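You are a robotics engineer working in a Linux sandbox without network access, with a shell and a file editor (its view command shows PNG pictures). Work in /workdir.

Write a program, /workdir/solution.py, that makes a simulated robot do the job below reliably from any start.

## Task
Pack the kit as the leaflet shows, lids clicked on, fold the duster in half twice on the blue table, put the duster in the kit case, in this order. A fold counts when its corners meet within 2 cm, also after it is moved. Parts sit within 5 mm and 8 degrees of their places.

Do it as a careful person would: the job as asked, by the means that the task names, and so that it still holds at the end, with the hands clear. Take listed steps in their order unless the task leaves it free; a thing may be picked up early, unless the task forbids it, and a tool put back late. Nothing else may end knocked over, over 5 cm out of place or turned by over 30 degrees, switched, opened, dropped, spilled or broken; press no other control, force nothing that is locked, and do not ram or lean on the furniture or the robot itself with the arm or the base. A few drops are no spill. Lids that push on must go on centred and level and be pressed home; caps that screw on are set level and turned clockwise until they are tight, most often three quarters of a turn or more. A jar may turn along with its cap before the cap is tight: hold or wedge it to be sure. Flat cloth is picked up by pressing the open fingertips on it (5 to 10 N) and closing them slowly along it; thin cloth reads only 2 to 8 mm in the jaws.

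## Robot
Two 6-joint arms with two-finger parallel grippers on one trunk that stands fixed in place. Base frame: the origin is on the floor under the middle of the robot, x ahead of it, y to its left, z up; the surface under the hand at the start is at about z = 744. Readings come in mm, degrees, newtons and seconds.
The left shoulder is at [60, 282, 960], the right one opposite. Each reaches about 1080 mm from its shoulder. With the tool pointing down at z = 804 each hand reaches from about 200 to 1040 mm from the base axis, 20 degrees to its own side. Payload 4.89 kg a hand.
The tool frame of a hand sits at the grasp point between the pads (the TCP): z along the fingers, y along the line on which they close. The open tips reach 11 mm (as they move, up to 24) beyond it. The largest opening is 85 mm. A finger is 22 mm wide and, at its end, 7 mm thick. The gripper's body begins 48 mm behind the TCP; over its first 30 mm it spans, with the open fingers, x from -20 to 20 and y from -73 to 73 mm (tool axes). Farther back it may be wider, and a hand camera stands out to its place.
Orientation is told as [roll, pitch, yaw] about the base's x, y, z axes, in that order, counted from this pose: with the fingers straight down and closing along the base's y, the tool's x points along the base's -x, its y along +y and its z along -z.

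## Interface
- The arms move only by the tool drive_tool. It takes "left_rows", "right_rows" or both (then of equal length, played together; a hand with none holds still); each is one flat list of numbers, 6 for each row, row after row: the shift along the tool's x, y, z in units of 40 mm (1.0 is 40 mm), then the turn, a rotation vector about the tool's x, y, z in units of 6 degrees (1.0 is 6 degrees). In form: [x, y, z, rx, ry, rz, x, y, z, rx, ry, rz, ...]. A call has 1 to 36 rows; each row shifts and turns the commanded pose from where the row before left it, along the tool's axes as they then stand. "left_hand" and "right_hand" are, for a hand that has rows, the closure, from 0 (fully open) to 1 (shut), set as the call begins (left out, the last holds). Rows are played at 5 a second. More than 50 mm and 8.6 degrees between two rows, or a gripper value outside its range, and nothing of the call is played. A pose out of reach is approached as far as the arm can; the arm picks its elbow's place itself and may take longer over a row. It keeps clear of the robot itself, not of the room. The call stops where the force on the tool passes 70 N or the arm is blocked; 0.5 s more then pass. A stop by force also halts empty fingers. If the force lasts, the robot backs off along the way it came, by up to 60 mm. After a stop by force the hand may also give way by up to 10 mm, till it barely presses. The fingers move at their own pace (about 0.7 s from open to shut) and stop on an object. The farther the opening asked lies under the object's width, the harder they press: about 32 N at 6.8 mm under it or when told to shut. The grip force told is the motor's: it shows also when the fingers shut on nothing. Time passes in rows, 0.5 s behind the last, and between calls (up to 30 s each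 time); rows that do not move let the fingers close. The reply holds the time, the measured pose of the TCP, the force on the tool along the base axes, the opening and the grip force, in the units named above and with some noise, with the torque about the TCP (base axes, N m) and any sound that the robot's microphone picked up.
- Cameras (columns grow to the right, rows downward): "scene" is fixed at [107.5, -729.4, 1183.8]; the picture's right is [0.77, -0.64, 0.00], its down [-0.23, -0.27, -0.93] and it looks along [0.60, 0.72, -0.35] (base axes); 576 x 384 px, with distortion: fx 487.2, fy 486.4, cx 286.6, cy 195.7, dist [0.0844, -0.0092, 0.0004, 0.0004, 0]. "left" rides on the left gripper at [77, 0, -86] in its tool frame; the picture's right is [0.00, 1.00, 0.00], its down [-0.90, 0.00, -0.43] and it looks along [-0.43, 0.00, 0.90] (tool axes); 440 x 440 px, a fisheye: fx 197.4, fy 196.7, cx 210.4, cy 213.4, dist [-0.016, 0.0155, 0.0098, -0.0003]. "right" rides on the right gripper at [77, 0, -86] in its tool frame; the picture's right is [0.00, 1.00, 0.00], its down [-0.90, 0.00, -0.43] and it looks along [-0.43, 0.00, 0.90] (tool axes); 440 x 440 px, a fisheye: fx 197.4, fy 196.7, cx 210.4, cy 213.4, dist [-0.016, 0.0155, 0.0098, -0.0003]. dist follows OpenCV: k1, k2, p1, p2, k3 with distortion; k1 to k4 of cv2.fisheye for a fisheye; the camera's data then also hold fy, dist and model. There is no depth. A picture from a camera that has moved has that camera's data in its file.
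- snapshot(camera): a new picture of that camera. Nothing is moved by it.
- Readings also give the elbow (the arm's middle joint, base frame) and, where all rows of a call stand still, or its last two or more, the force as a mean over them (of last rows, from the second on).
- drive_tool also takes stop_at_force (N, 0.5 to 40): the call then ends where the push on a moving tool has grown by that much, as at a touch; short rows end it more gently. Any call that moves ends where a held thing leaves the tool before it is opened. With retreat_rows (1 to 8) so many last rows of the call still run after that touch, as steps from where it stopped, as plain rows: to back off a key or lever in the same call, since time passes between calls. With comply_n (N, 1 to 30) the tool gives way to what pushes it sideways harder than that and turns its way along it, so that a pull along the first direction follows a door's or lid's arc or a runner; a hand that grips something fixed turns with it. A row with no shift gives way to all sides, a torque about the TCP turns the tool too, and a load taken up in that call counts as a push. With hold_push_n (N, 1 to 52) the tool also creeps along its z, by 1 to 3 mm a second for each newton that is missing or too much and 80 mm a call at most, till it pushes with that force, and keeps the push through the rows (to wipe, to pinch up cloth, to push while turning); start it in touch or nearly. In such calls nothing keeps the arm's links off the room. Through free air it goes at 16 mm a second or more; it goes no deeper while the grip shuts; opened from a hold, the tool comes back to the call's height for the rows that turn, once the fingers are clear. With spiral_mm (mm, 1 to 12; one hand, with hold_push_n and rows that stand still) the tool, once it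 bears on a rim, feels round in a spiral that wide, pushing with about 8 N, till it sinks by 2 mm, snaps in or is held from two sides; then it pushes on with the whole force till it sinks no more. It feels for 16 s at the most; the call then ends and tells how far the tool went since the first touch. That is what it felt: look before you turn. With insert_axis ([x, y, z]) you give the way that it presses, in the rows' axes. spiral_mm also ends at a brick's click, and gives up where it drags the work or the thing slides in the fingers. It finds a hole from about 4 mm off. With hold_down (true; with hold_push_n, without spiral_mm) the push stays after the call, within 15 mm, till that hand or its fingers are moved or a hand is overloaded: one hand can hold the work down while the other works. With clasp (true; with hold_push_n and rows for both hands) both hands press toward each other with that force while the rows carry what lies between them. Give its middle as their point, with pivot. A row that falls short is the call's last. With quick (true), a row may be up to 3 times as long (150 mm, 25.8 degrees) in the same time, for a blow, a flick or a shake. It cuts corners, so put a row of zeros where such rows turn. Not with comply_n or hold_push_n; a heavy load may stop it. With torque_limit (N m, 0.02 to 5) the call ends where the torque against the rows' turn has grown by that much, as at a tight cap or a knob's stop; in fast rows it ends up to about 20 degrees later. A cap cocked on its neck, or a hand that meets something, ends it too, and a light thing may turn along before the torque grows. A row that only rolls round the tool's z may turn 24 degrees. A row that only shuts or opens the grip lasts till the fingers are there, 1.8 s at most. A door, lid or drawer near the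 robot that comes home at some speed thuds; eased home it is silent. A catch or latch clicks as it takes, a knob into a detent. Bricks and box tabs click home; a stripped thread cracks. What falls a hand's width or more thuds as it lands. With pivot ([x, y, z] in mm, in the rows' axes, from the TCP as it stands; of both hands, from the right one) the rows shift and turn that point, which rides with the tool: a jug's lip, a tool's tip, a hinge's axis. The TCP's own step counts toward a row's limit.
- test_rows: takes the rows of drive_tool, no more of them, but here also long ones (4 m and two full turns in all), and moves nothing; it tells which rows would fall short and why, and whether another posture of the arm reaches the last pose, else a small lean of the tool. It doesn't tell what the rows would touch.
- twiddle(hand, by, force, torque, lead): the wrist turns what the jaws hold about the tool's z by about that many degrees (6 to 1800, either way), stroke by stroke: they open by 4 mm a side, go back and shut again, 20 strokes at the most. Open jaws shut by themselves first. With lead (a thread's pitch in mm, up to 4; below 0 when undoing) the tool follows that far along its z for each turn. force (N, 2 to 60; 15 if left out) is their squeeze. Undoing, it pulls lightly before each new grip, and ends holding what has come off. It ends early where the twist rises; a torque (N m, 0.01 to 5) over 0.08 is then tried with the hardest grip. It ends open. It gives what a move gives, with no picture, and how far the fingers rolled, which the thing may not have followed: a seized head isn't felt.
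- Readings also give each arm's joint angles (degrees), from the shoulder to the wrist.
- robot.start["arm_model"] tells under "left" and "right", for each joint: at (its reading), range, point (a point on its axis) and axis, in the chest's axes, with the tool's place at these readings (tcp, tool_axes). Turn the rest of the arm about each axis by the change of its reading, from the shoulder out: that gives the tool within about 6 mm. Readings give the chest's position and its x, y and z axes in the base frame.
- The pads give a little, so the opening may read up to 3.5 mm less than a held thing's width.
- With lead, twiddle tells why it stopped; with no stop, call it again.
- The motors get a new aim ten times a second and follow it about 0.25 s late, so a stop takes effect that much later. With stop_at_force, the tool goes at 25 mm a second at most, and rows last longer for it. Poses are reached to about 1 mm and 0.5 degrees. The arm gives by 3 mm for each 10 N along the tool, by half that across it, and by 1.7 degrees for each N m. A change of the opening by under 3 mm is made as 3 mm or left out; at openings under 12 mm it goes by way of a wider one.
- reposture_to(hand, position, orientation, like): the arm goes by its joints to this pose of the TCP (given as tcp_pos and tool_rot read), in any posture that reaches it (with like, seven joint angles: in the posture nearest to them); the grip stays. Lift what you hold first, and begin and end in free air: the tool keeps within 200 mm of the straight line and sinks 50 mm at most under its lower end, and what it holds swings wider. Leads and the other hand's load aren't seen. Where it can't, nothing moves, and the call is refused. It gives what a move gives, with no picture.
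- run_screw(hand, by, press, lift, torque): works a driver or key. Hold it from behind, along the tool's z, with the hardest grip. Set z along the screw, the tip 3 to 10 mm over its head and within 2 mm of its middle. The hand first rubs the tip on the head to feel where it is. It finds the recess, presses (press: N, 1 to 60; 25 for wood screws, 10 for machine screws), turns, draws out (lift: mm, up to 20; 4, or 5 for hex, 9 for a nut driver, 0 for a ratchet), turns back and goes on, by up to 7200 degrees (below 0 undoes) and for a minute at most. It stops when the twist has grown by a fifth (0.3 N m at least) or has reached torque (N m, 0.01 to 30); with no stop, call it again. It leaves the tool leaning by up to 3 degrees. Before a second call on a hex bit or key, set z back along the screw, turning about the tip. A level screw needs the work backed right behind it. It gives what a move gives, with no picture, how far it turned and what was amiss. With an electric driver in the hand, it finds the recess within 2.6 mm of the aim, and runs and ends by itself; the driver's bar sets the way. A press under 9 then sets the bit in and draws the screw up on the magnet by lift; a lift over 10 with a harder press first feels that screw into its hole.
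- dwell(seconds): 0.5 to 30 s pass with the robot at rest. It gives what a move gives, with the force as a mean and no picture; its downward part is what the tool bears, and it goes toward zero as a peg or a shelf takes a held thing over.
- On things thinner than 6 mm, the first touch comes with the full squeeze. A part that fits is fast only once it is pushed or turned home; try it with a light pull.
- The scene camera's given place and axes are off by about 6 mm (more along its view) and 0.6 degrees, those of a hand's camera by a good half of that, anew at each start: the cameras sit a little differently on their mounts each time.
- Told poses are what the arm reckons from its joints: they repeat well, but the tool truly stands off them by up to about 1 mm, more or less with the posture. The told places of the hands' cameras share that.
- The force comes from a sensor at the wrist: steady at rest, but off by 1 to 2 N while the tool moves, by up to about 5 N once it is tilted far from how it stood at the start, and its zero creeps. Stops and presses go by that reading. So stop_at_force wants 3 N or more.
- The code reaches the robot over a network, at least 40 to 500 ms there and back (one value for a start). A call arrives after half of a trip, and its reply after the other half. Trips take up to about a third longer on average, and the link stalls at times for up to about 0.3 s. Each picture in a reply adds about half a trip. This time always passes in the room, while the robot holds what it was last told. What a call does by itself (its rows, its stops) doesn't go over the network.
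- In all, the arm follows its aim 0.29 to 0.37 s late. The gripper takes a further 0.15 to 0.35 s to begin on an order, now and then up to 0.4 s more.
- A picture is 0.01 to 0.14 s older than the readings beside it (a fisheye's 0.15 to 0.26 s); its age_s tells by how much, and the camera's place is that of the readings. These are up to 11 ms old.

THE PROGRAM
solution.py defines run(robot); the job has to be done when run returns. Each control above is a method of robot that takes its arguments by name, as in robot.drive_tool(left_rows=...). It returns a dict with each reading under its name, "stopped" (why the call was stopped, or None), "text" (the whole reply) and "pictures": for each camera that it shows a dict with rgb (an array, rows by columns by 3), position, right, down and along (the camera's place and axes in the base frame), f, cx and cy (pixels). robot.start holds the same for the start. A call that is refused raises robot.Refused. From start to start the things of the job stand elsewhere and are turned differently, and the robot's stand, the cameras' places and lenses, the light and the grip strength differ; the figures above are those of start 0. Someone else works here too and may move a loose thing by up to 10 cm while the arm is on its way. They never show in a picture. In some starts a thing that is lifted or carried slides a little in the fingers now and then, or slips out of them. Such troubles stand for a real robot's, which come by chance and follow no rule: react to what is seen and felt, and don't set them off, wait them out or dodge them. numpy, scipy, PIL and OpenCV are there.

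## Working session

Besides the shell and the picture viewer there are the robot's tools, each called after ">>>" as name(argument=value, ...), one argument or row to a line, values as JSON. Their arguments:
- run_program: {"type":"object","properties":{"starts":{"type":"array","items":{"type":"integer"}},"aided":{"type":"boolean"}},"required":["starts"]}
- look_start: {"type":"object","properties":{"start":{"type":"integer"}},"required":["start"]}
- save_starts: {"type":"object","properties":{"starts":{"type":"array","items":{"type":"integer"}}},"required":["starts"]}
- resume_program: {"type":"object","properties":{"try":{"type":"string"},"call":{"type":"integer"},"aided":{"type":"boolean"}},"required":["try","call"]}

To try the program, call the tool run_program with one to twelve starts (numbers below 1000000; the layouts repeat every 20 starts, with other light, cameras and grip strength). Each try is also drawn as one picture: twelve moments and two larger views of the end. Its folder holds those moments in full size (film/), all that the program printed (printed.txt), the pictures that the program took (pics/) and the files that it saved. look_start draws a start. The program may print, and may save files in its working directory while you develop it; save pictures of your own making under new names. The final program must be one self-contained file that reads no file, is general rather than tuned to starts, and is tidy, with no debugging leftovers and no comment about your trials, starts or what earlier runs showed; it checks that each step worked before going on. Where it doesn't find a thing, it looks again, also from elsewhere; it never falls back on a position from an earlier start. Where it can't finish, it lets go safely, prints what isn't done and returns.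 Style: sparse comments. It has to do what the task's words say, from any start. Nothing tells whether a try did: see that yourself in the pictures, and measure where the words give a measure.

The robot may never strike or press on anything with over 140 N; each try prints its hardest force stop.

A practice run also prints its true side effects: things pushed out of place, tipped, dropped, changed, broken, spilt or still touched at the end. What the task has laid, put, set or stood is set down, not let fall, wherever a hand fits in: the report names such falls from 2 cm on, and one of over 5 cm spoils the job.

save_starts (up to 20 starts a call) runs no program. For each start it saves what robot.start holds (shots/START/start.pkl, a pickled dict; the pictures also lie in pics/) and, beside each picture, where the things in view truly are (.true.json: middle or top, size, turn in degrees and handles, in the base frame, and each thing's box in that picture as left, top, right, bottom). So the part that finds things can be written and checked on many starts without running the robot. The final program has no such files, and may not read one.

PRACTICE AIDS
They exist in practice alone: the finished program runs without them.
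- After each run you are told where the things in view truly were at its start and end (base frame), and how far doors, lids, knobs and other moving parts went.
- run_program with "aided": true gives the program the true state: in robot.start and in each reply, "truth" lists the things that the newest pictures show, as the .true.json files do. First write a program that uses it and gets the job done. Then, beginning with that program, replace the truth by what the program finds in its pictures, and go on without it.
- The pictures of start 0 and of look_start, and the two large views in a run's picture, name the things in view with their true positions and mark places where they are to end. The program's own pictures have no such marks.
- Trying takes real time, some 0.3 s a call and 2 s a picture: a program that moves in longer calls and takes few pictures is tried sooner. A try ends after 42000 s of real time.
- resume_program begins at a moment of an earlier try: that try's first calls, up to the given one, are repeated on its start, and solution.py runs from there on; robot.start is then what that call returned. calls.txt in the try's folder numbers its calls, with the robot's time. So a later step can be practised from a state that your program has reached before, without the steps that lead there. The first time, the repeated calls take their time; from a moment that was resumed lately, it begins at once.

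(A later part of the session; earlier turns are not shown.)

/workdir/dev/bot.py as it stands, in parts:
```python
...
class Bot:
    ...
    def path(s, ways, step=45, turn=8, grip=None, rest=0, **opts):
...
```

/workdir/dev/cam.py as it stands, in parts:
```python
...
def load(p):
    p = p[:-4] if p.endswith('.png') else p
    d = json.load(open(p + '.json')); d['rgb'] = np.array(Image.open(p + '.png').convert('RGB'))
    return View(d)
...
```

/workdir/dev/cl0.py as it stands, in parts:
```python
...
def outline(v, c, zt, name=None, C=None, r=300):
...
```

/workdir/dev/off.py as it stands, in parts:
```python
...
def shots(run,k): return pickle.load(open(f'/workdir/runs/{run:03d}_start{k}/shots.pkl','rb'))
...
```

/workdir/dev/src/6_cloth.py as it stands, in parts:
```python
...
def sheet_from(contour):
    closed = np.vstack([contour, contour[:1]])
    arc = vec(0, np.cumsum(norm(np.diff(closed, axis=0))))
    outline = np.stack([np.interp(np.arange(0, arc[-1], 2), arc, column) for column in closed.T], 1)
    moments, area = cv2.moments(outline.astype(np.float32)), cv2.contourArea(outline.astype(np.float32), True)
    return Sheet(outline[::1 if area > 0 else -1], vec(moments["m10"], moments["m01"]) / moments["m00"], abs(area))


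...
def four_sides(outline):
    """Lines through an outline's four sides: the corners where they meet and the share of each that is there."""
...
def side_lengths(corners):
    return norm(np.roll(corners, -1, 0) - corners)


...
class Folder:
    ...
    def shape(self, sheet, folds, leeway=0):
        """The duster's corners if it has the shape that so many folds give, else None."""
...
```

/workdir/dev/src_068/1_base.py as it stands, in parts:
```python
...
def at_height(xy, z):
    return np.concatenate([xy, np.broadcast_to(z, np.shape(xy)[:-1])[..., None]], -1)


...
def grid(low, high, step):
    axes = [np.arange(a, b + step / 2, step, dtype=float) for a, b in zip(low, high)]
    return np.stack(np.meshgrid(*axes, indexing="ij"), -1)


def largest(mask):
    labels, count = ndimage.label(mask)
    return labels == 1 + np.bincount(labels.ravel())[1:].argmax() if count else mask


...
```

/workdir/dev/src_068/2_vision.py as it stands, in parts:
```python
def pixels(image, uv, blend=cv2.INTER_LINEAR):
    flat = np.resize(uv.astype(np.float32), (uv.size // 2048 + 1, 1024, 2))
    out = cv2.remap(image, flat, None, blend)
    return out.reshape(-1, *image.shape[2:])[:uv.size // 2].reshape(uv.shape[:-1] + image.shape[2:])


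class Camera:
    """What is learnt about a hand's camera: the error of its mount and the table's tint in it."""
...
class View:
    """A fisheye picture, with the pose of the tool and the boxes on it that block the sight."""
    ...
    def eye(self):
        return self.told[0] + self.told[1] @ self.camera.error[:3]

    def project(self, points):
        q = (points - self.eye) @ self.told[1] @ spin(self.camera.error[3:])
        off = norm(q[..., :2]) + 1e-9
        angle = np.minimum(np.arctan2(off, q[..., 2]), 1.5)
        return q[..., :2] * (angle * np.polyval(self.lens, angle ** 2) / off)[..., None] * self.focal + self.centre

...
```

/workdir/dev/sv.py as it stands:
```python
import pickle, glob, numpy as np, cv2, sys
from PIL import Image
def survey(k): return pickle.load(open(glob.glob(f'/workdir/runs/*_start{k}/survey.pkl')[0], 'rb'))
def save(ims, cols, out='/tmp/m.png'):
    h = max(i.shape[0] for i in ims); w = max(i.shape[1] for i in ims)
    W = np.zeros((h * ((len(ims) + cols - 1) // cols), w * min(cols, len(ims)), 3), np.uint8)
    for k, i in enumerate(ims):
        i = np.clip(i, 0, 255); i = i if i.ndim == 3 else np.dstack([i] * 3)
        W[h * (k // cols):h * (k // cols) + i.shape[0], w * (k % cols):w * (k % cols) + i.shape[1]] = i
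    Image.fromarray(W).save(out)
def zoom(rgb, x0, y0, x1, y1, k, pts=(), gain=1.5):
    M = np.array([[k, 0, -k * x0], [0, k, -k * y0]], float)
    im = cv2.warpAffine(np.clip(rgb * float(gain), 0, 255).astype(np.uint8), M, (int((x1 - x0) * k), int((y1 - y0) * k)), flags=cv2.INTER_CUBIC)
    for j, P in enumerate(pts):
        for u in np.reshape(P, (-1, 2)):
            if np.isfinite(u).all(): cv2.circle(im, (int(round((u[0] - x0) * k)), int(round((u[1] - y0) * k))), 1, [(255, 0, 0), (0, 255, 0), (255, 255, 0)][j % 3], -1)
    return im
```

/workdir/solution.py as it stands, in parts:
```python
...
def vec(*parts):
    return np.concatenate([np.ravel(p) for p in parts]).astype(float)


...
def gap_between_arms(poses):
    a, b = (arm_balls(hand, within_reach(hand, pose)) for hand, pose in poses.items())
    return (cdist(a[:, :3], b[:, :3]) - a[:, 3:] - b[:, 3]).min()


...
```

>>> run_program(
  starts=[237,238,239,240,241,242,243,244,245,246,247,248],
)

```text
start 237: the program ran to its end; ended at 1018 s after 415 calls; force stops 0; side effects: none; picture: runs/069_start237/film.png
truly, at the start (base frame, mm): kit case middle [768.0, -219.0, 744.0], turned 99.0 degrees; cleaner bottle middle [592.0, 349.0, 780.0], turned 148.0 degrees; suede brush middle [632.0, 505.0, 749.0], turned -55.0 degrees; brown cream jar middle [642.0, 7.0, 752.0], turned -16.0 degrees; black cream jar middle [680.0, 161.0, 752.0], turned -81.0 degrees; bottle cap middle [675.0, 390.0, 744.0], turned -51.0 degrees; brown jar lid middle [817.0, 79.0, 738.0], turned 176.0 degrees; black jar lid middle [865.0, -9.0, 738.0], turned -125.0 degrees; duster middle [879.0, 311.0, 754.0], its own corners [[813.0, 385.0, 744.0], [859.0, 303.0, 733.0], [829.0, 276.0, 752.0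], [944.0, 406.0, 733.0]], 25% lying open; blue table top [877.0, 33.0, 732.0], turned -85.0 degrees; kit case top [814.0, -212.0, 736.0], turned 99.0 degrees
truly, at the end (base frame, mm): kit case middle [772.0, -217.0, 744.0], turned 99.0 degrees; cleaner bottle middle [690.0, -336.0, 790.0], turned 37.0 degrees; suede brush middle [657.0, -130.0, 759.0], turned -81.0 degrees; brown cream jar middle [680.0, -270.0, 763.0], turned -109.0 degrees; black cream jar middle [666.0, -199.0, 763.0], turned 180.0 degrees; bottle cap middle [690.0, -336.0, 831.0], turned 36.0 degrees; brown jar lid middle [680.0, -270.0, 781.0], turned 75.0 degrees; black jar lid middle [666.0, -199.0, 781.0], turned 74.0 degrees; duster middle [815.0, -205.0, 740.0], its own corners [[733.0, -153.0, 739.0], [735.0, -156.0, 743.0], [733.0, -157.0, 737.0], [736.0, -151.0, 738.0]], 26% lying open; blue table top [877.0, 33.0, 732.0], turned -85.0 degrees; kit case top [818.0, -210.0, 736.0], turned 99.0 degrees
Done: the kit is packed and the folded duster lies in the case.

start 238: the program ran to its end; ended at 2130 s after 857 calls; force stops 0; side effects: kit cloth is still touched; picture: runs/069_start238/film.png
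truly, at the start (base frame, mm): kit case middle [776.0, -159.0, 747.0], turned 126.0 degrees; cleaner bottle middle [650.0, 249.0, 782.0], turned 166.0 degrees; suede brush middle [879.0, 456.0, 751.0], turned -130.0 degrees; brown cream jar middle [613.0, 383.0, 755.0], turned -104.0 degrees; black cream jar middle [768.0, 122.0, 755.0], turned 20.0 degrees; bottle cap middle [527.0, 336.0, 746.0], turned -172.0 degrees; brown jar lid middle [683.0, 562.0, 741.0], turned -135.0 degrees; black jar lid middle [609.0, 140.0, 741.0], turned -33.0 degrees; duster middle [903.0, 324.0, 755.0], its own corners [[828.0, 403.0, 755.0], [890.0, 330.0, 736.0], [850.0, 279.0, 766.0], [973.0, 420.0, 737.0]], 28% lying open; blue table top [880.0, 35.0, 735.0], turned -87.0 degrees; kit case top [813.0, -132.0, 739.0], turned 126.0 degrees
truly, at the end (base frame, mm): kit case middle [778.0, -159.0, 747.0], turned 126.0 degrees; cleaner bottle middle [759.0, -299.0, 792.0], turned 108.0 degrees; suede brush middle [639.0, -136.0, 761.0], turned -53.0 degrees; brown cream jar middle [721.0, -249.0, 765.0], turned -174.0 degrees; black cream jar middle [680.0, -190.0, 765.0], turned -55.0 degrees; bottle cap middle [759.0, -299.0, 832.0], turned 83.0 degrees; brown jar lid middle [721.0, -249.0, 783.0], turned 120.0 degrees; black jar lid middle [680.0, -190.0, 783.0], turned -122.0 degrees; duster middle [650.0, 206.0, 777.0], its own corners [[619.0, 107.0, 736.0], [603.0, 308.0, 736.0], [600.0, 300.0, 738.0], [619.0, 112.0, 738.0]], 28% lying open; blue table top [880.0, 35.0, 735.0], turned -87.0 degrees; kit case top [814.0, -132.0, 739.0], turned 126.0 degrees
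Not done: duster (the duster is not folded and in the case).

start 239: the program ran to its end; ended at 823 s after 331 calls; force stops 0; side effects: none; picture: runs/069_start239/film.png
truly, at the start (base frame, mm): kit case middle [756.0, -327.0, 743.0], turned 78.0 degrees; cleaner bottle middle [516.0, 277.0, 777.0], turned -144.0 degrees; suede brush middle [764.0, -107.0, 748.0], turned 48.0 degrees; brown cream jar middle [528.0, -94.0, 751.0], turned 71.0 degrees; black cream jar middle [617.0, 314.0, 751.0], turned 75.0 degrees; bottle cap middle [590.0, 83.0, 743.0], turned 4.0 degrees; brown jar lid middle [616.0, 182.0, 738.0], turned -65.0 degrees; black jar lid middle [649.0, -77.0, 738.0], turned -163.0 degrees; duster middle [799.0, 224.0, 753.0], its own corners [[707.0, 264.0, 737.0], [763.0, 203.0, 736.0], [773.0, 169.0, 752.0], [883.0, 326.0, 733.0]], 26% lying open; blue table top [820.0, -118.0, 732.0], turned -88.0 degrees; kit case top [799.0, -336.0, 736.0], turned 78.0 degrees
truly, at the end (base frame, mm): kit case middle [757.0, -326.0, 743.0], turned 77.0 degrees; cleaner bottle middle [643.0, -401.0, 787.0], turned -106.0 degrees; suede brush middle [685.0, -209.0, 757.0], turned 78.0 degrees; brown cream jar middle [658.0, -342.0, 761.0], turned 127.0 degrees; black cream jar middle [673.0, -273.0, 761.0], turned 161.0 degrees; bottle cap middle [643.0, -401.0, 826.0], turned 51.0 degrees; brown jar lid middle [658.0, -342.0, 778.0], turned -25.0 degrees; black jar lid middle [673.0, -273.0, 778.0], turned -95.0 degrees; duster middle [797.0, -336.0, 739.0], its own corners [[742.0, -257.0, 738.0], [746.0, -250.0, 741.0], [748.0, -251.0, 742.0], [747.0, -254.0, 746.0]], 27% lying open; blue table top [820.0, -118.0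, 732.0], turned -88.0 degrees; kit case top [800.0, -336.0, 736.0], turned 77.0 degrees
Done: the kit is packed and the folded duster lies in the case.

start 240: the program ran to its end; ended at 912 s after 393 calls; force stops 0; side effects: none; picture: runs/069_start240/film.png
truly, at the start (base frame, mm): kit case middle [675.0, -247.0, 755.0], turned -24.0 degrees; cleaner bottle middle [567.0, 92.0, 788.0], turned -39.0 degrees; suede brush middle [522.0, 365.0, 760.0], turned -90.0 degrees; brown cream jar middle [545.0, 182.0, 763.0], turned 136.0 degrees; black cream jar middle [627.0, -16.0, 763.0], turned -140.0 degrees; bottle cap middle [759.0, 98.0, 755.0], turned -77.0 degrees; brown jar lid middle [510.0, 271.0, 750.0], turned 9.0 degrees; black jar lid middle [748.0, 9.0, 750.0], turned -51.0 degrees; duster middle [761.0, 336.0, 765.0], its own corners [[684.0, 399.0, 749.0], [745.0, 335.0, 745.0], [716.0, 283.0, 745.0], [852.0, 423.0, 745.0]], 28% lying open; blue table top [781.0, -1.0, 744.0], turned -87.0 degrees; kit case top [657.0, -285.0, 748.0], turned -24.0 degrees; kit leaflet middle [1003.0, -206.0, 880.0], turned -91.0 degrees
truly, at the end (base frame, mm): kit case middle [674.0, -244.0, 755.0], turned -26.0 degrees; cleaner bottle middle [626.0, -120.0, 797.0], turned -79.0 degrees; suede brush middle [798.0, -202.0, 769.0], turned -26.0 degrees; brown cream jar middle [681.0, -145.0, 772.0], turned 39.0 degrees; black cream jar middle [742.0, -176.0, 772.0], turned -146.0 degrees; bottle cap middle [626.0, -120.0, 835.0], turned -132.0 degrees; brown jar lid middle [681.0, -145.0, 789.0], turned -60.0 degrees; black jar lid middle [742.0, -176.0, 789.0], turned -119.0 degrees; duster middle [661.0, -280.0, 752.0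], its own corners [[752.0, -247.0, 754.0], [751.0, -247.0, 756.0], [748.0, -247.0, 766.0], [752.0, -246.0, 751.0]], 26% lying open; blue table top [781.0, -1.0, 744.0], turned -87.0 degrees; kit case top [656.0, -282.0, 748.0], turned -26.0 degrees
Done: the kit is packed and the folded duster lies in the case.

start 241: the program ran to its end; ended at 798 s after 333 calls; force stops 0; side effects: none; picture: runs/069_start241/film.png
truly, at the start (base frame, mm): kit case middle [505.0, -304.0, 755.0], turned -7.0 degrees; cleaner bottle middle [279.0, 344.0, 792.0], turned -115.0 degrees; suede brush middle [378.0, 441.0, 760.0], turned 18.0 degrees; brown cream jar middle [420.0, 230.0, 764.0], turned 57.0 degrees; black cream jar middle [583.0, 37.0, 764.0], turned -106.0 degrees; bottle cap middle [406.0, 552.0, 755.0], turned -115.0 degrees; brown jar lid middle [310.0, -22.0, 749.0], turned 93.0 degrees; black jar lid middle [431.0, -18.0, 749.0], turned 61.0 degrees; duster middle [544.0, 387.0, 764.0], its own corners [[471.0, 454.0, 746.0], [528.0, 376.0, 743.0], [500.0, 349.0, 780.0], [600.0, 489.0, 743.0]], 28% lying open; blue table top [592.0, 63.0, 743.0], turned -93.0 degrees; kit case top [499.0, -352.0, 747.0], turned -7.0 degrees; kit leaflet middle [813.0, -101.0, 869.0], turned -89.0 degrees
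truly, at the end (base frame, mm): kit case middle [504.0, -304.0, 755.0], turned -7.0 degrees; cleaner bottle middle [407.0, -187.0, 803.0], turned -173.0 degrees; suede brush middle [623.0, -214.0, 770.0], turned -7.0 degrees; brown cream jar middle [476.0, -196.0, 774.0], turned 0.0 degrees; black cream jar middle [552.0, -206.0, 774.0], turned -124.0 degrees; bottle cap middle [407.0, -187.0, 845.0], turned 170.0 degrees; brown jar lid middle [476.0, -196.0, 793.0], turned 44.0 degrees; black jar lid middle [552.0, -206.0, 793.0], turned 20.0 degrees; duster middle [521.0, -351.0, 753.0], its own corners [[567.0, -431.0, 748.0], [568.0, -433.0, 751.0], [570.0, -431.0, 752.0], [576.0, -417.0, 755.0]], 25% lying open; blue table top [592.0, 63.0, 743.0], turned -93.0 degrees; kit case top [498.0, -352.0, 747.0], turned -7.0 degrees
Done: the kit is packed and the folded duster lies in the case.

start 242: the program ran to its end; ended at 874 s after 361 calls; force stops 0; side effects: none; picture: runs/069_start242/film.png
truly, at the start (base frame, mm): kit case middle [712.0, -408.0, 745.0], turned 97.0 degrees; cleaner bottle middle [577.0, 204.0, 778.0], turned 85.0 degrees; suede brush middle [664.0, 18.0, 749.0], turned -102.0 degrees; brown cream jar middle [645.0, -102.0, 752.0], turned 31.0 degrees; black cream jar middle [737.0, -158.0, 752.0], turned -174.0 degrees; bottle cap middle [537.0, 11.0, 744.0], turned 10.0 degrees; brown jar lid middle [645.0, -200.0, 739.0], turned 91.0 degrees; black jar lid middle [503.0, -232.0, 739.0], turned 75.0 degrees; duster middle [845.0, 79.0, 753.0], its own corners [[785.0, 152.0, 737.0], [833.0, 68.0, 734.0], [784.0, 50.0, 745.0], [906.0, 167.0, 734.0]], 23% lying open; blue table top [825.0, -175.0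, 733.0], turned -94.0 degrees; kit case top [756.0, -402.0, 737.0], turned 97.0 degrees; kit leaflet middle [997.0, -394.0, 864.0], turned -93.0 degrees
truly, at the end (base frame, mm): kit case middle [713.0, -408.0, 745.0], turned 97.0 degrees; cleaner bottle middle [631.0, -520.0, 788.0], turned -31.0 degrees; suede brush middle [606.0, -322.0, 759.0], turned -82.0 degrees; brown cream jar middle [624.0, -456.0, 762.0], turned -54.0 degrees; black cream jar middle [615.0, -388.0, 762.0], turned 93.0 degrees; bottle cap middle [631.0, -520.0, 828.0], turned -103.0 degrees; brown jar lid middle [624.0, -456.0, 780.0], turned 71.0 degrees; black jar lid middle [615.0, -388.0, 780.0], turned -4.0 degrees; duster middle [757.0, -399.0, 740.0], its own corners [[821.0, -324.0, 741.0], [814.0, -322.0, 748.0], [813.0, -323.0, 739.0], [822.0, -326.0, 739.0]], 27% lying open; blue table top [825.0, -175.0, 733.0], turned -94.0 degrees; kit case top [757.0, -402.0, 737.0], turned 97.0 degrees
Done: the kit is packed and the folded duster lies in the case.

start 243: the program ran to its end; ended at 1000 s after 410 calls; force stops 0; side effects: none; picture: runs/069_start243/film.png
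truly, at the start (base frame, mm): kit case middle [630.0, -339.0, 753.0], turned 95.0 degrees; cleaner bottle middle [429.0, 44.0, 789.0], turned -155.0 degrees; suede brush middle [381.0, 329.0, 758.0], turned 108.0 degrees; brown cream jar middle [456.0, -87.0, 761.0], turned -97.0 degrees; black cream jar middle [603.0, 330.0, 761.0], turned 163.0 degrees; bottle cap middle [402.0, 228.0, 753.0], turned 24.0 degrees; brown jar lid middle [618.0, 1.0, 747.0], turned 149.0 degrees; black jar lid middle [674.0, -97.0, 747.0], turned 130.0 degrees; duster middle [660.0, 234.0, 761.0], its own corners [[582.0, 294.0, 747.0], [650.0, 224.0, 742.0], [615.0, 183.0, 764.0], [696.0, 334.0, 742.0]], 26% lying open; blue table top [680.0, -60.0, 741.0], turned -86.0 degrees; kit case top [677.0, -336.0, 745.0], turned 95.0 degrees; kit leaflet middle [927.0, -169.0, 868.0], turned -86.0 degrees
truly, at the end (base frame, mm): kit case middle [633.0, -340.0, 753.0], turned 95.0 degrees; cleaner bottle middle [542.0, -452.0, 799.0], turned 80.0 degrees; suede brush middle [524.0, -246.0, 768.0], turned 95.0 degrees; brown cream jar middle [537.0, -388.0, 771.0], turned 152.0 degrees; black cream jar middle [531.0, -316.0, 771.0], turned 124.0 degrees; bottle cap middle [542.0, -452.0, 840.0], turned 31.0 degrees; brown jar lid middle [537.0, -388.0, 790.0], turned 37.0 degrees; black jar lid middle [531.0, -316.0, 790.0], turned 57.0 degrees; duster middle [677.0, -339.0, 748.0], its own corners [[605.0, -280.0, 756.0], [600.0, -278.0, 746.0], [603.0, -276.0, 747.0], [607.0, -275.0, 757.0]], 26% lying open; blue table top [680.0, -60.0, 741.0], turned -86.0 degrees; kit case top [679.0, -336.0, 745.0], turned 95.0 degrees
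Done: the kit is packed and the folded duster lies in the case.

start 244: the program ran to its end; ended at 793 s after 345 calls; force stops 0; side effects: none; picture: runs/069_start244/film.png
truly, at the start (base frame, mm): kit case middle [803.0, -214.0, 752.0], turned -158.0 degrees; cleaner bottle middle [645.0, 476.0, 788.0], turned 167.0 degrees; suede brush middle [594.0, 182.0, 757.0], turned -117.0 degrees; brown cream jar middle [841.0, 65.0, 760.0], turned -145.0 degrees; black cream jar middle [601.0, 4.0, 760.0], turned -58.0 degrees; bottle cap middle [648.0, 271.0, 752.0], turned 152.0 degrees; brown jar lid middle [715.0, 41.0, 746.0], turned -133.0 degrees; black jar lid middle [720.0, 459.0, 746.0], turned -165.0 degrees; duster middle [897.0, 207.0, 759.0], its own corners [[814.0, 250.0, 747.0], [884.0, 214.0, 741.0], [859.0, 152.0, 761.0], [931.0, 322.0, 741.0]], 26% lying open; blue table top [917.0, -38.0, 740.0], turned -84.0 degrees; kit case top [785.0, -171.0, 744.0], turned -158.0 degrees
truly, at the end (base frame, mm): kit case middle [803.0, -214.0, 752.0], turned -158.0 degrees; cleaner bottle middle [941.0, -268.0, 798.0], turned 150.0 degrees; suede brush middle [747.0, -347.0, 767.0], turned -158.0 degrees; brown cream jar middle [879.0, -293.0, 770.0], turned -140.0 degrees; black cream jar middle [811.0, -321.0, 770.0], turned -62.0 degrees; bottle cap middle [941.0, -268.0, 840.0], turned 144.0 degrees; brown jar lid middle [879.0, -293.0, 789.0], turned -136.0 degrees; black jar lid middle [811.0, -321.0, 789.0], turned 100.0 degrees; duster middle [785.0, -168.0, 749.0], its own corners [[816.0, -76.0, 745.0], [826.0, -79.0, 748.0], [827.0, -79.0, 752.0], [824.0, -82.0, 754.0]], 26% lying open; blue table top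 [917.0, -38.0, 740.0], turned -84.0 degrees; kit case top [785.0, -171.0, 744.0], turned -158.0 degrees
Done: the kit is packed and the folded duster lies in the case.

start 245: the program ran to its end; ended at 1134 s after 424 calls; force stops 0; side effects: none; picture: runs/069_start245/film.png
truly, at the start (base frame, mm): kit case middle [730.0, -323.0, 745.0], turned 95.0 degrees; cleaner bottle middle [535.0, 423.0, 780.0], turned 145.0 degrees; suede brush middle [744.0, 88.0, 750.0], turned 158.0 degrees; brown cream jar middle [726.0, -58.0, 753.0], turned 168.0 degrees; black cream jar middle [679.0, 221.0, 753.0], turned -53.0 degrees; bottle cap middle [618.0, 407.0, 745.0], turned 0.0 degrees; brown jar lid middle [670.0, 303.0, 739.0], turned 174.0 degrees; black jar lid middle [575.0, 9.0, 739.0], turned 84.0 degrees; duster middle [862.0, 288.0, 752.0], its own corners [[774.0, 338.0, 740.0], [855.0, 296.0, 734.0], [915.0, 146.0, 734.0], [893.0, 404.0, 734.0]], 33% lying open; blue table top [850.0, 19.0, 733.0], turned -84.0 degrees; kit case top [775.0, -319.0, 737.0], turned 95.0 degrees
truly, at the end (base frame, mm): kit case middle [733.0, -325.0, 745.0], turned 95.0 degrees; cleaner bottle middle [644.0, -437.0, 789.0], turned 32.0 degrees; suede brush middle [626.0, -235.0, 759.0], turned 95.0 degrees; brown cream jar middle [638.0, -371.0, 763.0], turned 84.0 degrees; black cream jar middle [634.0, -301.0, 763.0], turned -117.0 degrees; bottle cap middle [644.0, -437.0, 829.0], turned -147.0 degrees; brown jar lid middle [638.0, -371.0, 781.0], turned 62.0 degrees; black jar lid middle [634.0, -301.0, 781.0], turned -31.0 degrees; duster middle [781.0, -321.0, 741.0], its own corners [[852.0, -388.0, 739.0], [858.0, -384.0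, 740.0], [858.0, -381.0, 748.0], [856.0, -385.0, 738.0]], 27% lying open; blue table top [850.0, 19.0, 733.0], turned -84.0 degrees; kit case top [778.0, -322.0, 737.0], turned 95.0 degrees
Done: the kit is packed and the folded duster lies in the case.

start 246: the program ran to its end; ended at 810 s after 344 calls; force stops 0; side effects: none; picture: runs/069_start246/film.png
truly, at the start (base frame, mm): kit case middle [736.0, -411.0, 753.0], turned -15.0 degrees; cleaner bottle middle [554.0, 195.0, 788.0], turned 93.0 degrees; suede brush middle [692.0, 367.0, 757.0], turned -170.0 degrees; brown cream jar middle [692.0, -157.0, 761.0], turned -114.0 degrees; black cream jar middle [554.0, -20.0, 761.0], turned -108.0 degrees; bottle cap middle [480.0, 231.0, 752.0], turned 124.0 degrees; brown jar lid middle [587.0, 303.0, 747.0], turned 95.0 degrees; black jar lid middle [646.0, 43.0, 747.0], turned 107.0 degrees; duster middle [791.0, 165.0, 761.0], its own corners [[713.0, 216.0, 742.0], [781.0, 158.0, 741.0], [747.0, 129.0, 757.0], [832.0, 274.0, 741.0]], 25% lying open; blue table top [805.0, -45.0, 741.0], turned -85.0 degrees; kit case top [724.0, -456.0, 745.0], turned -15.0 degrees; kit leaflet middle [1042.0, -261.0, 868.0], turned -87.0 degrees
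truly, at the end (base frame, mm): kit case middle [736.0, -410.0, 753.0], turned -16.0 degrees; cleaner bottle middle [662.0, -287.0, 798.0], turned 43.0 degrees; suede brush middle [860.0, -341.0, 767.0], turned -16.0 degrees; brown cream jar middle [727.0, -303.0, 771.0], turned -147.0 degrees; black cream jar middle [795.0, -324.0, 771.0], turned -151.0 degrees; bottle cap middle [662.0, -287.0, 838.0], turned 53.0 degrees; brown jar lid middle [727.0, -303.0, 789.0], turned 7.0 degrees; black jar lid middle [795.0, -324.0, 789.0], turned 63.0 degrees; duster middle [728.0, -459.0, 748.0], its own corners [[776.0, -545.0, 752.0], [775.0, -541.0, 753.0], [777.0, -538.0, 755.0], [776.0, -543.0, 746.0]], 26% lying open; blue table top [805.0, -45.0, 741.0], turned -85.0 degrees; kit case top [724.0, -454.0, 745.0], turned -16.0 degrees
Done: the kit is packed and the folded duster lies in the case.

start 247: the program ran to its end; ended at 702 s after 294 calls; force stops 0; side effects: none; picture: runs/069_start247/film.png
truly, at the start (base frame, mm): kit case middle [747.0, -373.0, 743.0], turned -81.0 degrees; cleaner bottle middle [664.0, 186.0, 779.0], turned 75.0 degrees; suede brush middle [721.0, 383.0, 747.0], turned -25.0 degrees; brown cream jar middle [549.0, 202.0, 751.0], turned 132.0 degrees; black cream jar middle [541.0, 287.0, 751.0], turned 95.0 degrees; bottle cap middle [650.0, 126.0, 742.0], turned -114.0 degrees; brown jar lid middle [595.0, -40.0, 737.0], turned -45.0 degrees; black jar lid middle [536.0, 51.0, 737.0], turned 121.0 degrees; duster middle [862.0, 164.0, 750.0], its own corners [[805.0, 236.0, 734.0], [861.0, 168.0, 731.0], [818.0, 127.0, 745.0], [933.0, 254.0, 731.0]], 25% lying open; blue table top [839.0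, -59.0, 730.0], turned -92.0 degrees; kit case top [700.0, -381.0, 734.0], turned -81.0 degrees
truly, at the end (base frame, mm): kit case middle [748.0, -373.0, 743.0], turned -81.0 degrees; cleaner bottle middle [832.0, -249.0, 789.0], turned -41.0 degrees; suede brush middle [866.0, -460.0, 758.0], turned -81.0 degrees; brown cream jar middle [844.0, -316.0, 761.0], turned 20.0 degrees; black cream jar middle [856.0, -391.0, 761.0], turned -51.0 degrees; bottle cap middle [832.0, -249.0, 831.0], turned 132.0 degrees; brown jar lid middle [844.0, -316.0, 780.0], turned -150.0 degrees; black jar lid middle [856.0, -391.0, 780.0], turned 47.0 degrees; duster middle [704.0, -379.0, 738.0], its own corners [[786.0, -431.0, 735.0], [781.0, -436.0, 738.0], [782.0, -438.0, 740.0], [778.0, -437.0, 741.0]], 27% lying open; blue table top [839.0, -59.0, 730.0], turned -92.0 degrees; kit case top [701.0, -380.0, 734.0], turned -81.0 degrees
Done: the kit is packed and the folded duster lies in the case.

start 248: the program ran to its end; ended at 889 s after 351 calls; force stops 0; side effects: none; picture: runs/069_start248/film.png
truly, at the start (base frame, mm): kit case middle [808.0, -438.0, 746.0], turned 91.0 degrees; cleaner bottle middle [576.0, 128.0, 782.0], turned -59.0 degrees; suede brush middle [765.0, 136.0, 751.0], turned -177.0 degrees; brown cream jar middle [650.0, 271.0, 754.0], turned -29.0 degrees; black cream jar middle [593.0, -83.0, 754.0], turned 130.0 degrees; bottle cap middle [675.0, 361.0, 746.0], turned -76.0 degrees; brown jar lid middle [830.0, -49.0, 740.0], turned -102.0 degrees; black jar lid middle [726.0, -200.0, 740.0], turned -19.0 degrees; duster middle [908.0, 220.0, 753.0], its own corners [[838.0, 286.0, 742.0], [893.0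, 203.0, 735.0], [858.0, 168.0, 740.0], [951.0, 316.0, 735.0]], 25% lying open; blue table top [881.0, -82.0, 734.0], turned -94.0 degrees; kit case top [854.0, -437.0, 738.0], turned 91.0 degrees; kit leaflet middle [1057.0, -314.0, 869.0], turned -81.0 degrees
truly, at the end (base frame, mm): kit case middle [809.0, -438.0, 746.0], turned 91.0 degrees; cleaner bottle middle [712.0, -544.0, 792.0], turned 174.0 degrees; suede brush middle [708.0, -337.0, 761.0], turned -89.0 degrees; brown cream jar middle [711.0, -479.0, 764.0], turned -141.0 degrees; black cream jar middle [708.0, -405.0, 764.0], turned 57.0 degrees; bottle cap middle [712.0, -544.0, 833.0], turned 164.0 degrees; brown jar lid middle [711.0, -479.0, 783.0], turned 153.0 degrees; black jar lid middle [708.0, -405.0, 783.0], turned -117.0 degrees; duster middle [864.0, -438.0, 741.0], its own corners [[932.0, -501.0, 747.0], [933.0, -507.0, 739.0], [933.0, -508.0, 741.0], [931.0, -508.0, 742.0]], 26% lying open; blue table top [881.0, -82.0, 734.0], turned -94.0 degrees; kit case top [856.0, -438.0, 738.0], turned 91.0 degrees
Done: the kit is packed and the folded duster lies in the case.
```

```bash
cd /workdir; ls runs/069_start238 | head; ls runs/069_start238/pics | wc -l; wc -l runs/069_start238/calls.txt; head -5 runs/069_start238/calls.txt | cut -c1-300; tail -12 runs/069_start238/calls.txt | cut -c1-400
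```

```text
calls.txt
film
film.png
pics
printed.txt
solution.py
178
857 runs/069_start238/calls.txt
1 2.9 s drive_tool
2 3.3 s snapshot
3 3.8 s snapshot
4 6.3 s drive_tool
5 6.6 s snapshot
846 2115.4 s drive_tool
847 2116.5 s drive_tool
848 2117.6 s drive_tool
849 2118.8 s drive_tool
850 2119.9 s drive_tool
851 2121.1 s drive_tool
852 2122.2 s drive_tool
853 2123.3 s drive_tool
854 2124.5 s drive_tool
855 2125.6 s drive_tool
856 2127.8 s drive_tool
857 2129.9 s drive_tool
```

View /workdir/runs/069_start238/film.png

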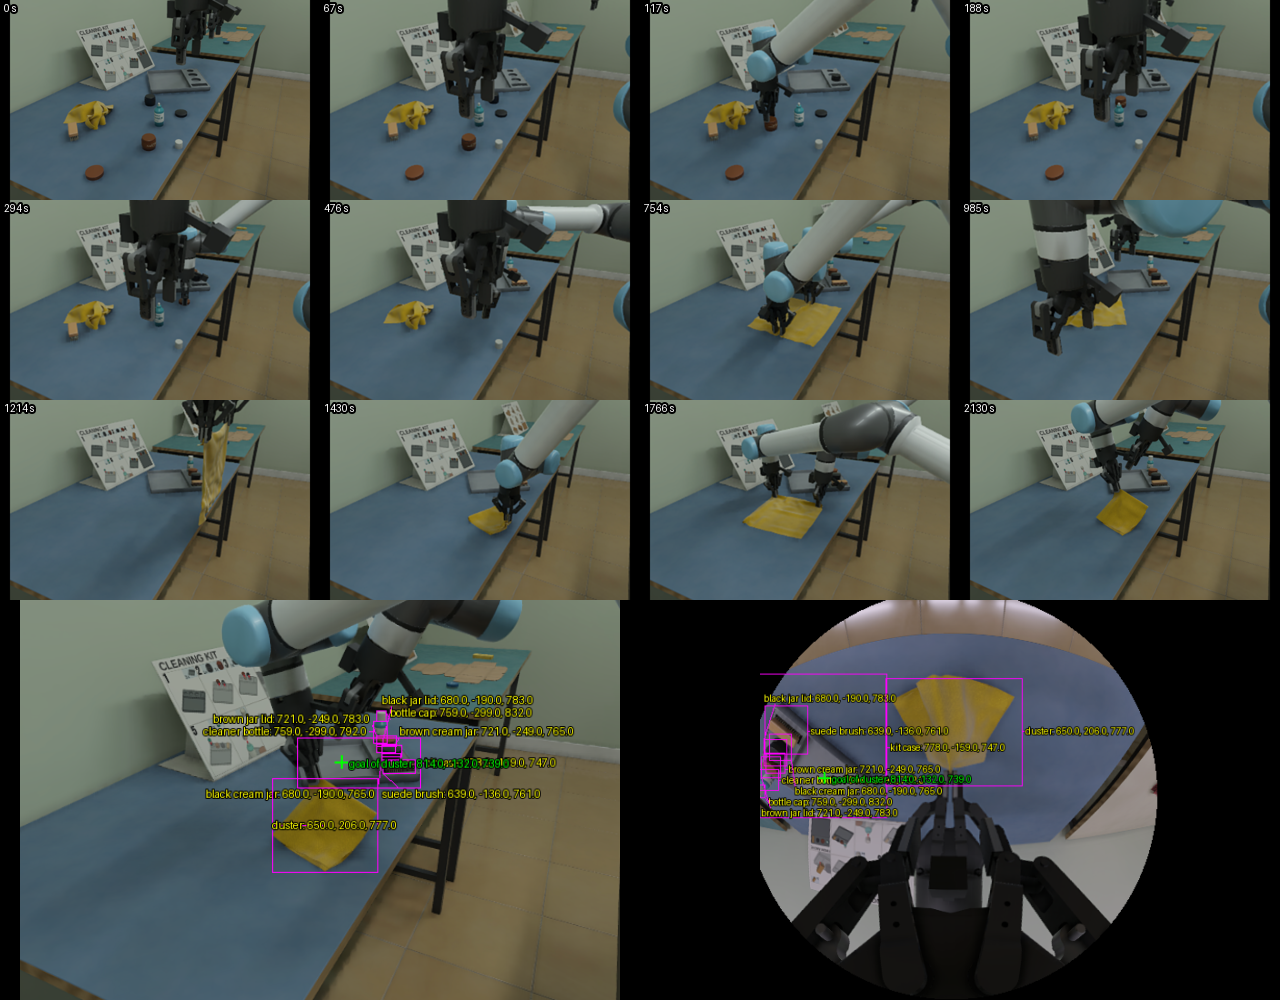

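```bash
cd /workdir; awk '{printf "%s:%.1f%s ", $1, $2-p, ($4=="snapshot"?"S":""); p=$2}' runs/069_start238/calls.txt | cut -d' ' -f735-800; python3 - <<'E'
import pickle,numpy as np,glob,json
from solution import *
for d in sorted(glob.glob('runs/068_*'))[:6]:
    SH=pickle.load(open(d+'/shots.pkl','rb'))
    print(d,[(s['now']['right_gripper_width'],s['now']['right_finger_force'],s['now']['left_finger_force']) for s in SH if s['tag'] in('hang','put')][4:11])
for yl in (0,-180):
  for yr in (0,180):
    print(yl,yr,[round(gap_between_arms({'left':vec(720,206,749,yl,-18,0),'right':vec(625,206,735+z,yr,18,0)})) for z in (0,50,100,150,200)])
E
rm -rf __pycache__; grep -h "would meet\|blocked\|other arm" runs/06[2-8]*/log.txt | grep TROUBLE | cut -c1-170 | sed -E 's/row [0-9]+//' | sort | uniq -c
```

```text
735:2.5 736:2.3 737:1.8 738:2.3 739:2.4 740:2.6 741:2.1 742:6.8 743:2.1 744:2.6 745:5.2 746:6.5 747:2.0 748:1.5 749:1.6 750:3.6 751:0.3S 752:6.3 753:1.6 754:1.7 755:2.5 756:1.7 757:2.4 758:1.7 759:2.2 760:1.7 761:6.8 762:1.5 763:1.2 764:1.9 765:1.6 766:2.5 767:1.7 768:6.2 769:2.5 770:1.5 771:1.6 772:2.4 773:1.8 774:1.9 775:2.2 776:1.9 777:1.7 778:1.6 779:1.1 780:1.2 781:1.1 782:1.1 783:1.2 784:1.1 785:1.2 786:1.1 787:1.1 788:1.2 789:1.1 790:1.1 791:1.2 792:1.1 793:1.2 794:1.1 795:1.1 796:1.2 797:1.1 798:1.1 799:1.2 800:1.1
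runs/068_start225 [(29.6, 37.5, 0.1), (33.5, 42.8, 0.0), (24.4, 39.3, 0.0), (3.2, 43.8, 19.1), (2.0, 43.9, 43.5), (2.0, 43.9, 16.2), (2.4, 43.7, 43.7)]
runs/068_start226 [(30.0, 20.8, 0.0), (34.8, 18.9, 0.1), (24.4, 21.2, 0.0), (2.8, 3.9, 24.2), (2.4, 24.2, 24.0), (2.4, 23.5, 24.1), (22.4, 0.1, 23.7)]
runs/068_start227 [(31.2, 29.6, 0.1), (35.5, 32.7, 0.1), (25.5, 28.2, 0.0), (2.8, 33.8, 6.6), (2.8, 33.6, 10.8), (2.5, 32.9, 7.5), (2.8, 7.1, 6.4)]
runs/068_start228 [(30.5, 23.4, 0.0), (30.5, 25.2, 0.0), (34.8, 25.8, 0.1), (24.7, 21.9, 0.0), (2.4, 26.2, 25.8), (2.9, 7.3, 26.6), (21.6, 0.0, 2.7)]
runs/068_start229 [(28.8, 36.5, 0.0), (32.8, 35.1, 0.1), (23.5, 36.5, 0.2), (23.5, 38.5, 0.0), (2.9, 4.4, 5.4), (2.4, 40.9, 7.1), (22.4, 0.0, 40.6)]
runs/068_start230 [(30.1, 25.4, 0.1), (34.6, 23.7, 0.0), (33.9, 22.5, 0.1), (25.0, 24.6, 0.2), (2.9, 3.2, 5.8), (2.6, 28.2, 27.5), (2.6, 27.9, 5.6)]
0 0 [33, 33, 28, 21, 25]
0 180 [-36, -17, -11, -42, -30]
-180 0 [51, 46, 39, 29, 25]
-180 180 [36, 33, -11, -42, -30]
      2 TROUBLE cap stopped in  (right hand): the arm was blocked (hand on something outside); the commanded pose is now the measured one
```

```bash
cd /workdir; ls runs/069_start238/pics | tail -4; cat runs/069_start238/pics/$(ls runs/069_start238/pics | grep json | tail -1) | tr -d ' \n' | cut -c1-600; cat > dev/looks.py <<'E'
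"""looks.py RUN K.. : cloth pictures of a final-build run, warped to the table"""
import sys,glob,json,cv2,numpy as np
from sv import save
ims=[]; cols=11
for k in sys.argv[2:]:
    fs=sorted(glob.glob('/workdir/runs/%03d_start%s/pics/*.png'%(int(sys.argv[1]),k))); got=[]
    for f in fs:
        j=json.load(open(f[:-4]+'.json')); im=cv2.imread(f)[...,::-1]
        if im.shape[0]!=440: continue
        c=im[90:280,120:320].astype(float); y=((c[...,0]+c[...,1])/2>1.7*c[...,2]+10).mean()
        if y>0.2 and abs(j['right'][2])<0.25:
            t=cv2.resize(im[30:330,70:370],(160,160),interpolation=cv2.INTER_AREA); cv2.putText(t,k+'/'+f.split('/')[-1][:5],(2,12),0,.45,(255,255,255)); got.append(t)
    ims+=got
    while len(ims)%cols: ims.append(0*t)
save(ims,cols)
E
cd dev; python3 looks.py 69 238 237 243 245
```

```text
795_right.json
795_right.png
815_right.json
815_right.png
{"position":[632.7,180.3,1025.6],"right":[-0.9886,-0.15,-0.0035],"down":[-0.137,0.8926,0.4295],"along":[-0.0613,0.4251,-0.903],"f":197.4,"cx":210.4,"cy":213.4,"fy":196.7,"dist":[-0.016,0.0155,0.0098,-0.0003],"model":"fisheye","age_s":0.225}
```

View /tmp/m.png

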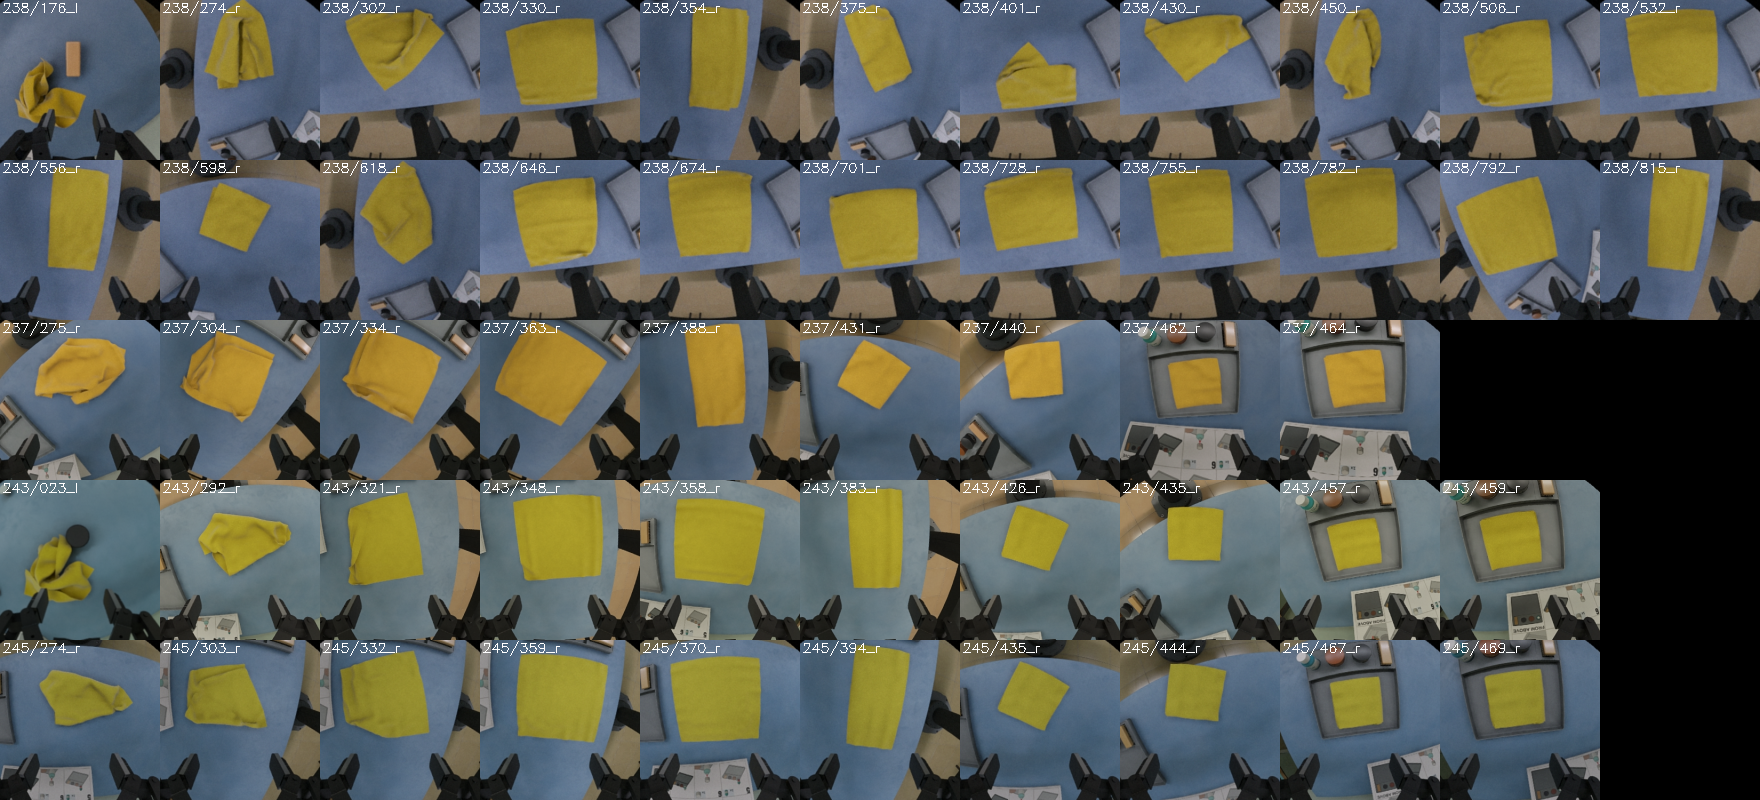

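```bash
cd /workdir/dev; cat > meas.py <<'E'
"""meas.py RUN K z pic.. : outline of saved pictures of a final-build run"""
import sys,glob,json,cv2,numpy as np
sys.path.insert(0,'/workdir/dev'); from final_069 import *
from sv import save
ims=[]; z=float(sys.argv[3])
for n in sys.argv[4:]:
    f=glob.glob('/workdir/runs/%03d_start%s/pics/%s_*.png'%(int(sys.argv[1]),sys.argv[2],n))[0]; j=json.load(open(f[:-4]+'.json')); j['rgb']=cv2.imread(f)[...,::-1]
    v=View(j,Camera(),None,[]); a=vec(j['along'])-0.15*vec(j['down']); c=(v.eye+a*(z-v.eye[2])/a[2])[:2]; G=at_height(grid(c-220,c+220,1)[::-1,::-1],z+2)
    im=pixels(v.rgb,v.project(G)); b=pixels(cv2.GaussianBlur(v.blue,(0,0),.6),v.project(G)); m=largest(ndimage.binary_opening((b<(b[220,220]+np.quantile(b,.8))/2),iterations=1)&(ndimage.label(b<(b[220,220]+np.quantile(b,.8))/2)[0]==ndimage.label(b<(b[220,220]+np.quantile(b,.8))/2)[0][220,220]))
    k=max(cv2.findContours(m.astype(np.uint8),0,1)[0],key=len)[:,0]; s=sheet_from(ndimage.gaussian_filter1d(G[k[:,1],k[:,0],:2],1.3,axis=0,mode='wrap')); q,sh=four_sides(s.outline)
    print(n,side_lengths(q).round(),sh.round(2),np.round(cv2.minAreaRect(s.outline.astype(np.float32))[1])); ims.append(np.clip(im*1.4,0,255).astype(np.uint8))
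save(ims,4)
E
python3 meas.py 69 238 735 354 375 556 598; cd ..; awk '{printf "%s:%.1f%s ", $1, $2-p, ($4=="snapshot"?"S":""); p=$2}' runs/069_start238/calls.txt | cut -d' ' -f300-345
```

```text
354 [148. 298. 152. 310.] [0.98 0.84 0.88 0.97] [159. 308.]
375 [154. 248. 148. 291.] [0.87 0.72 0.22 0.99] [153. 290.]
556 [149. 301. 149. 301.] [1.02 1.01 1.02 1.01] [152. 304.]
598 [154. 146. 153. 159.] [0.98 1.02 1.01 1.  ] [159. 155.]
300:2.2 301:2.5 302:5.2 303:6.7 304:1.9 305:1.5 306:1.6 307:3.6 308:0.3S 309:5.9 310:3.2 311:2.5 312:1.8 313:1.7 314:6.7 315:1.6 316:5.9 317:6.2 318:1.5 319:2.2 320:1.7 321:2.0 322:1.9 323:1.9 324:1.8 325:1.5 326:3.9 327:0.4S 328:6.9 329:3.5 330:2.5 331:2.3 332:1.8 333:6.7 334:1.6 335:3.9 336:1.2 337:1.7 338:3.1 339:6.0 340:1.5 341:2.5 342:2.2 343:1.8 344:1.9 345:2.3
```

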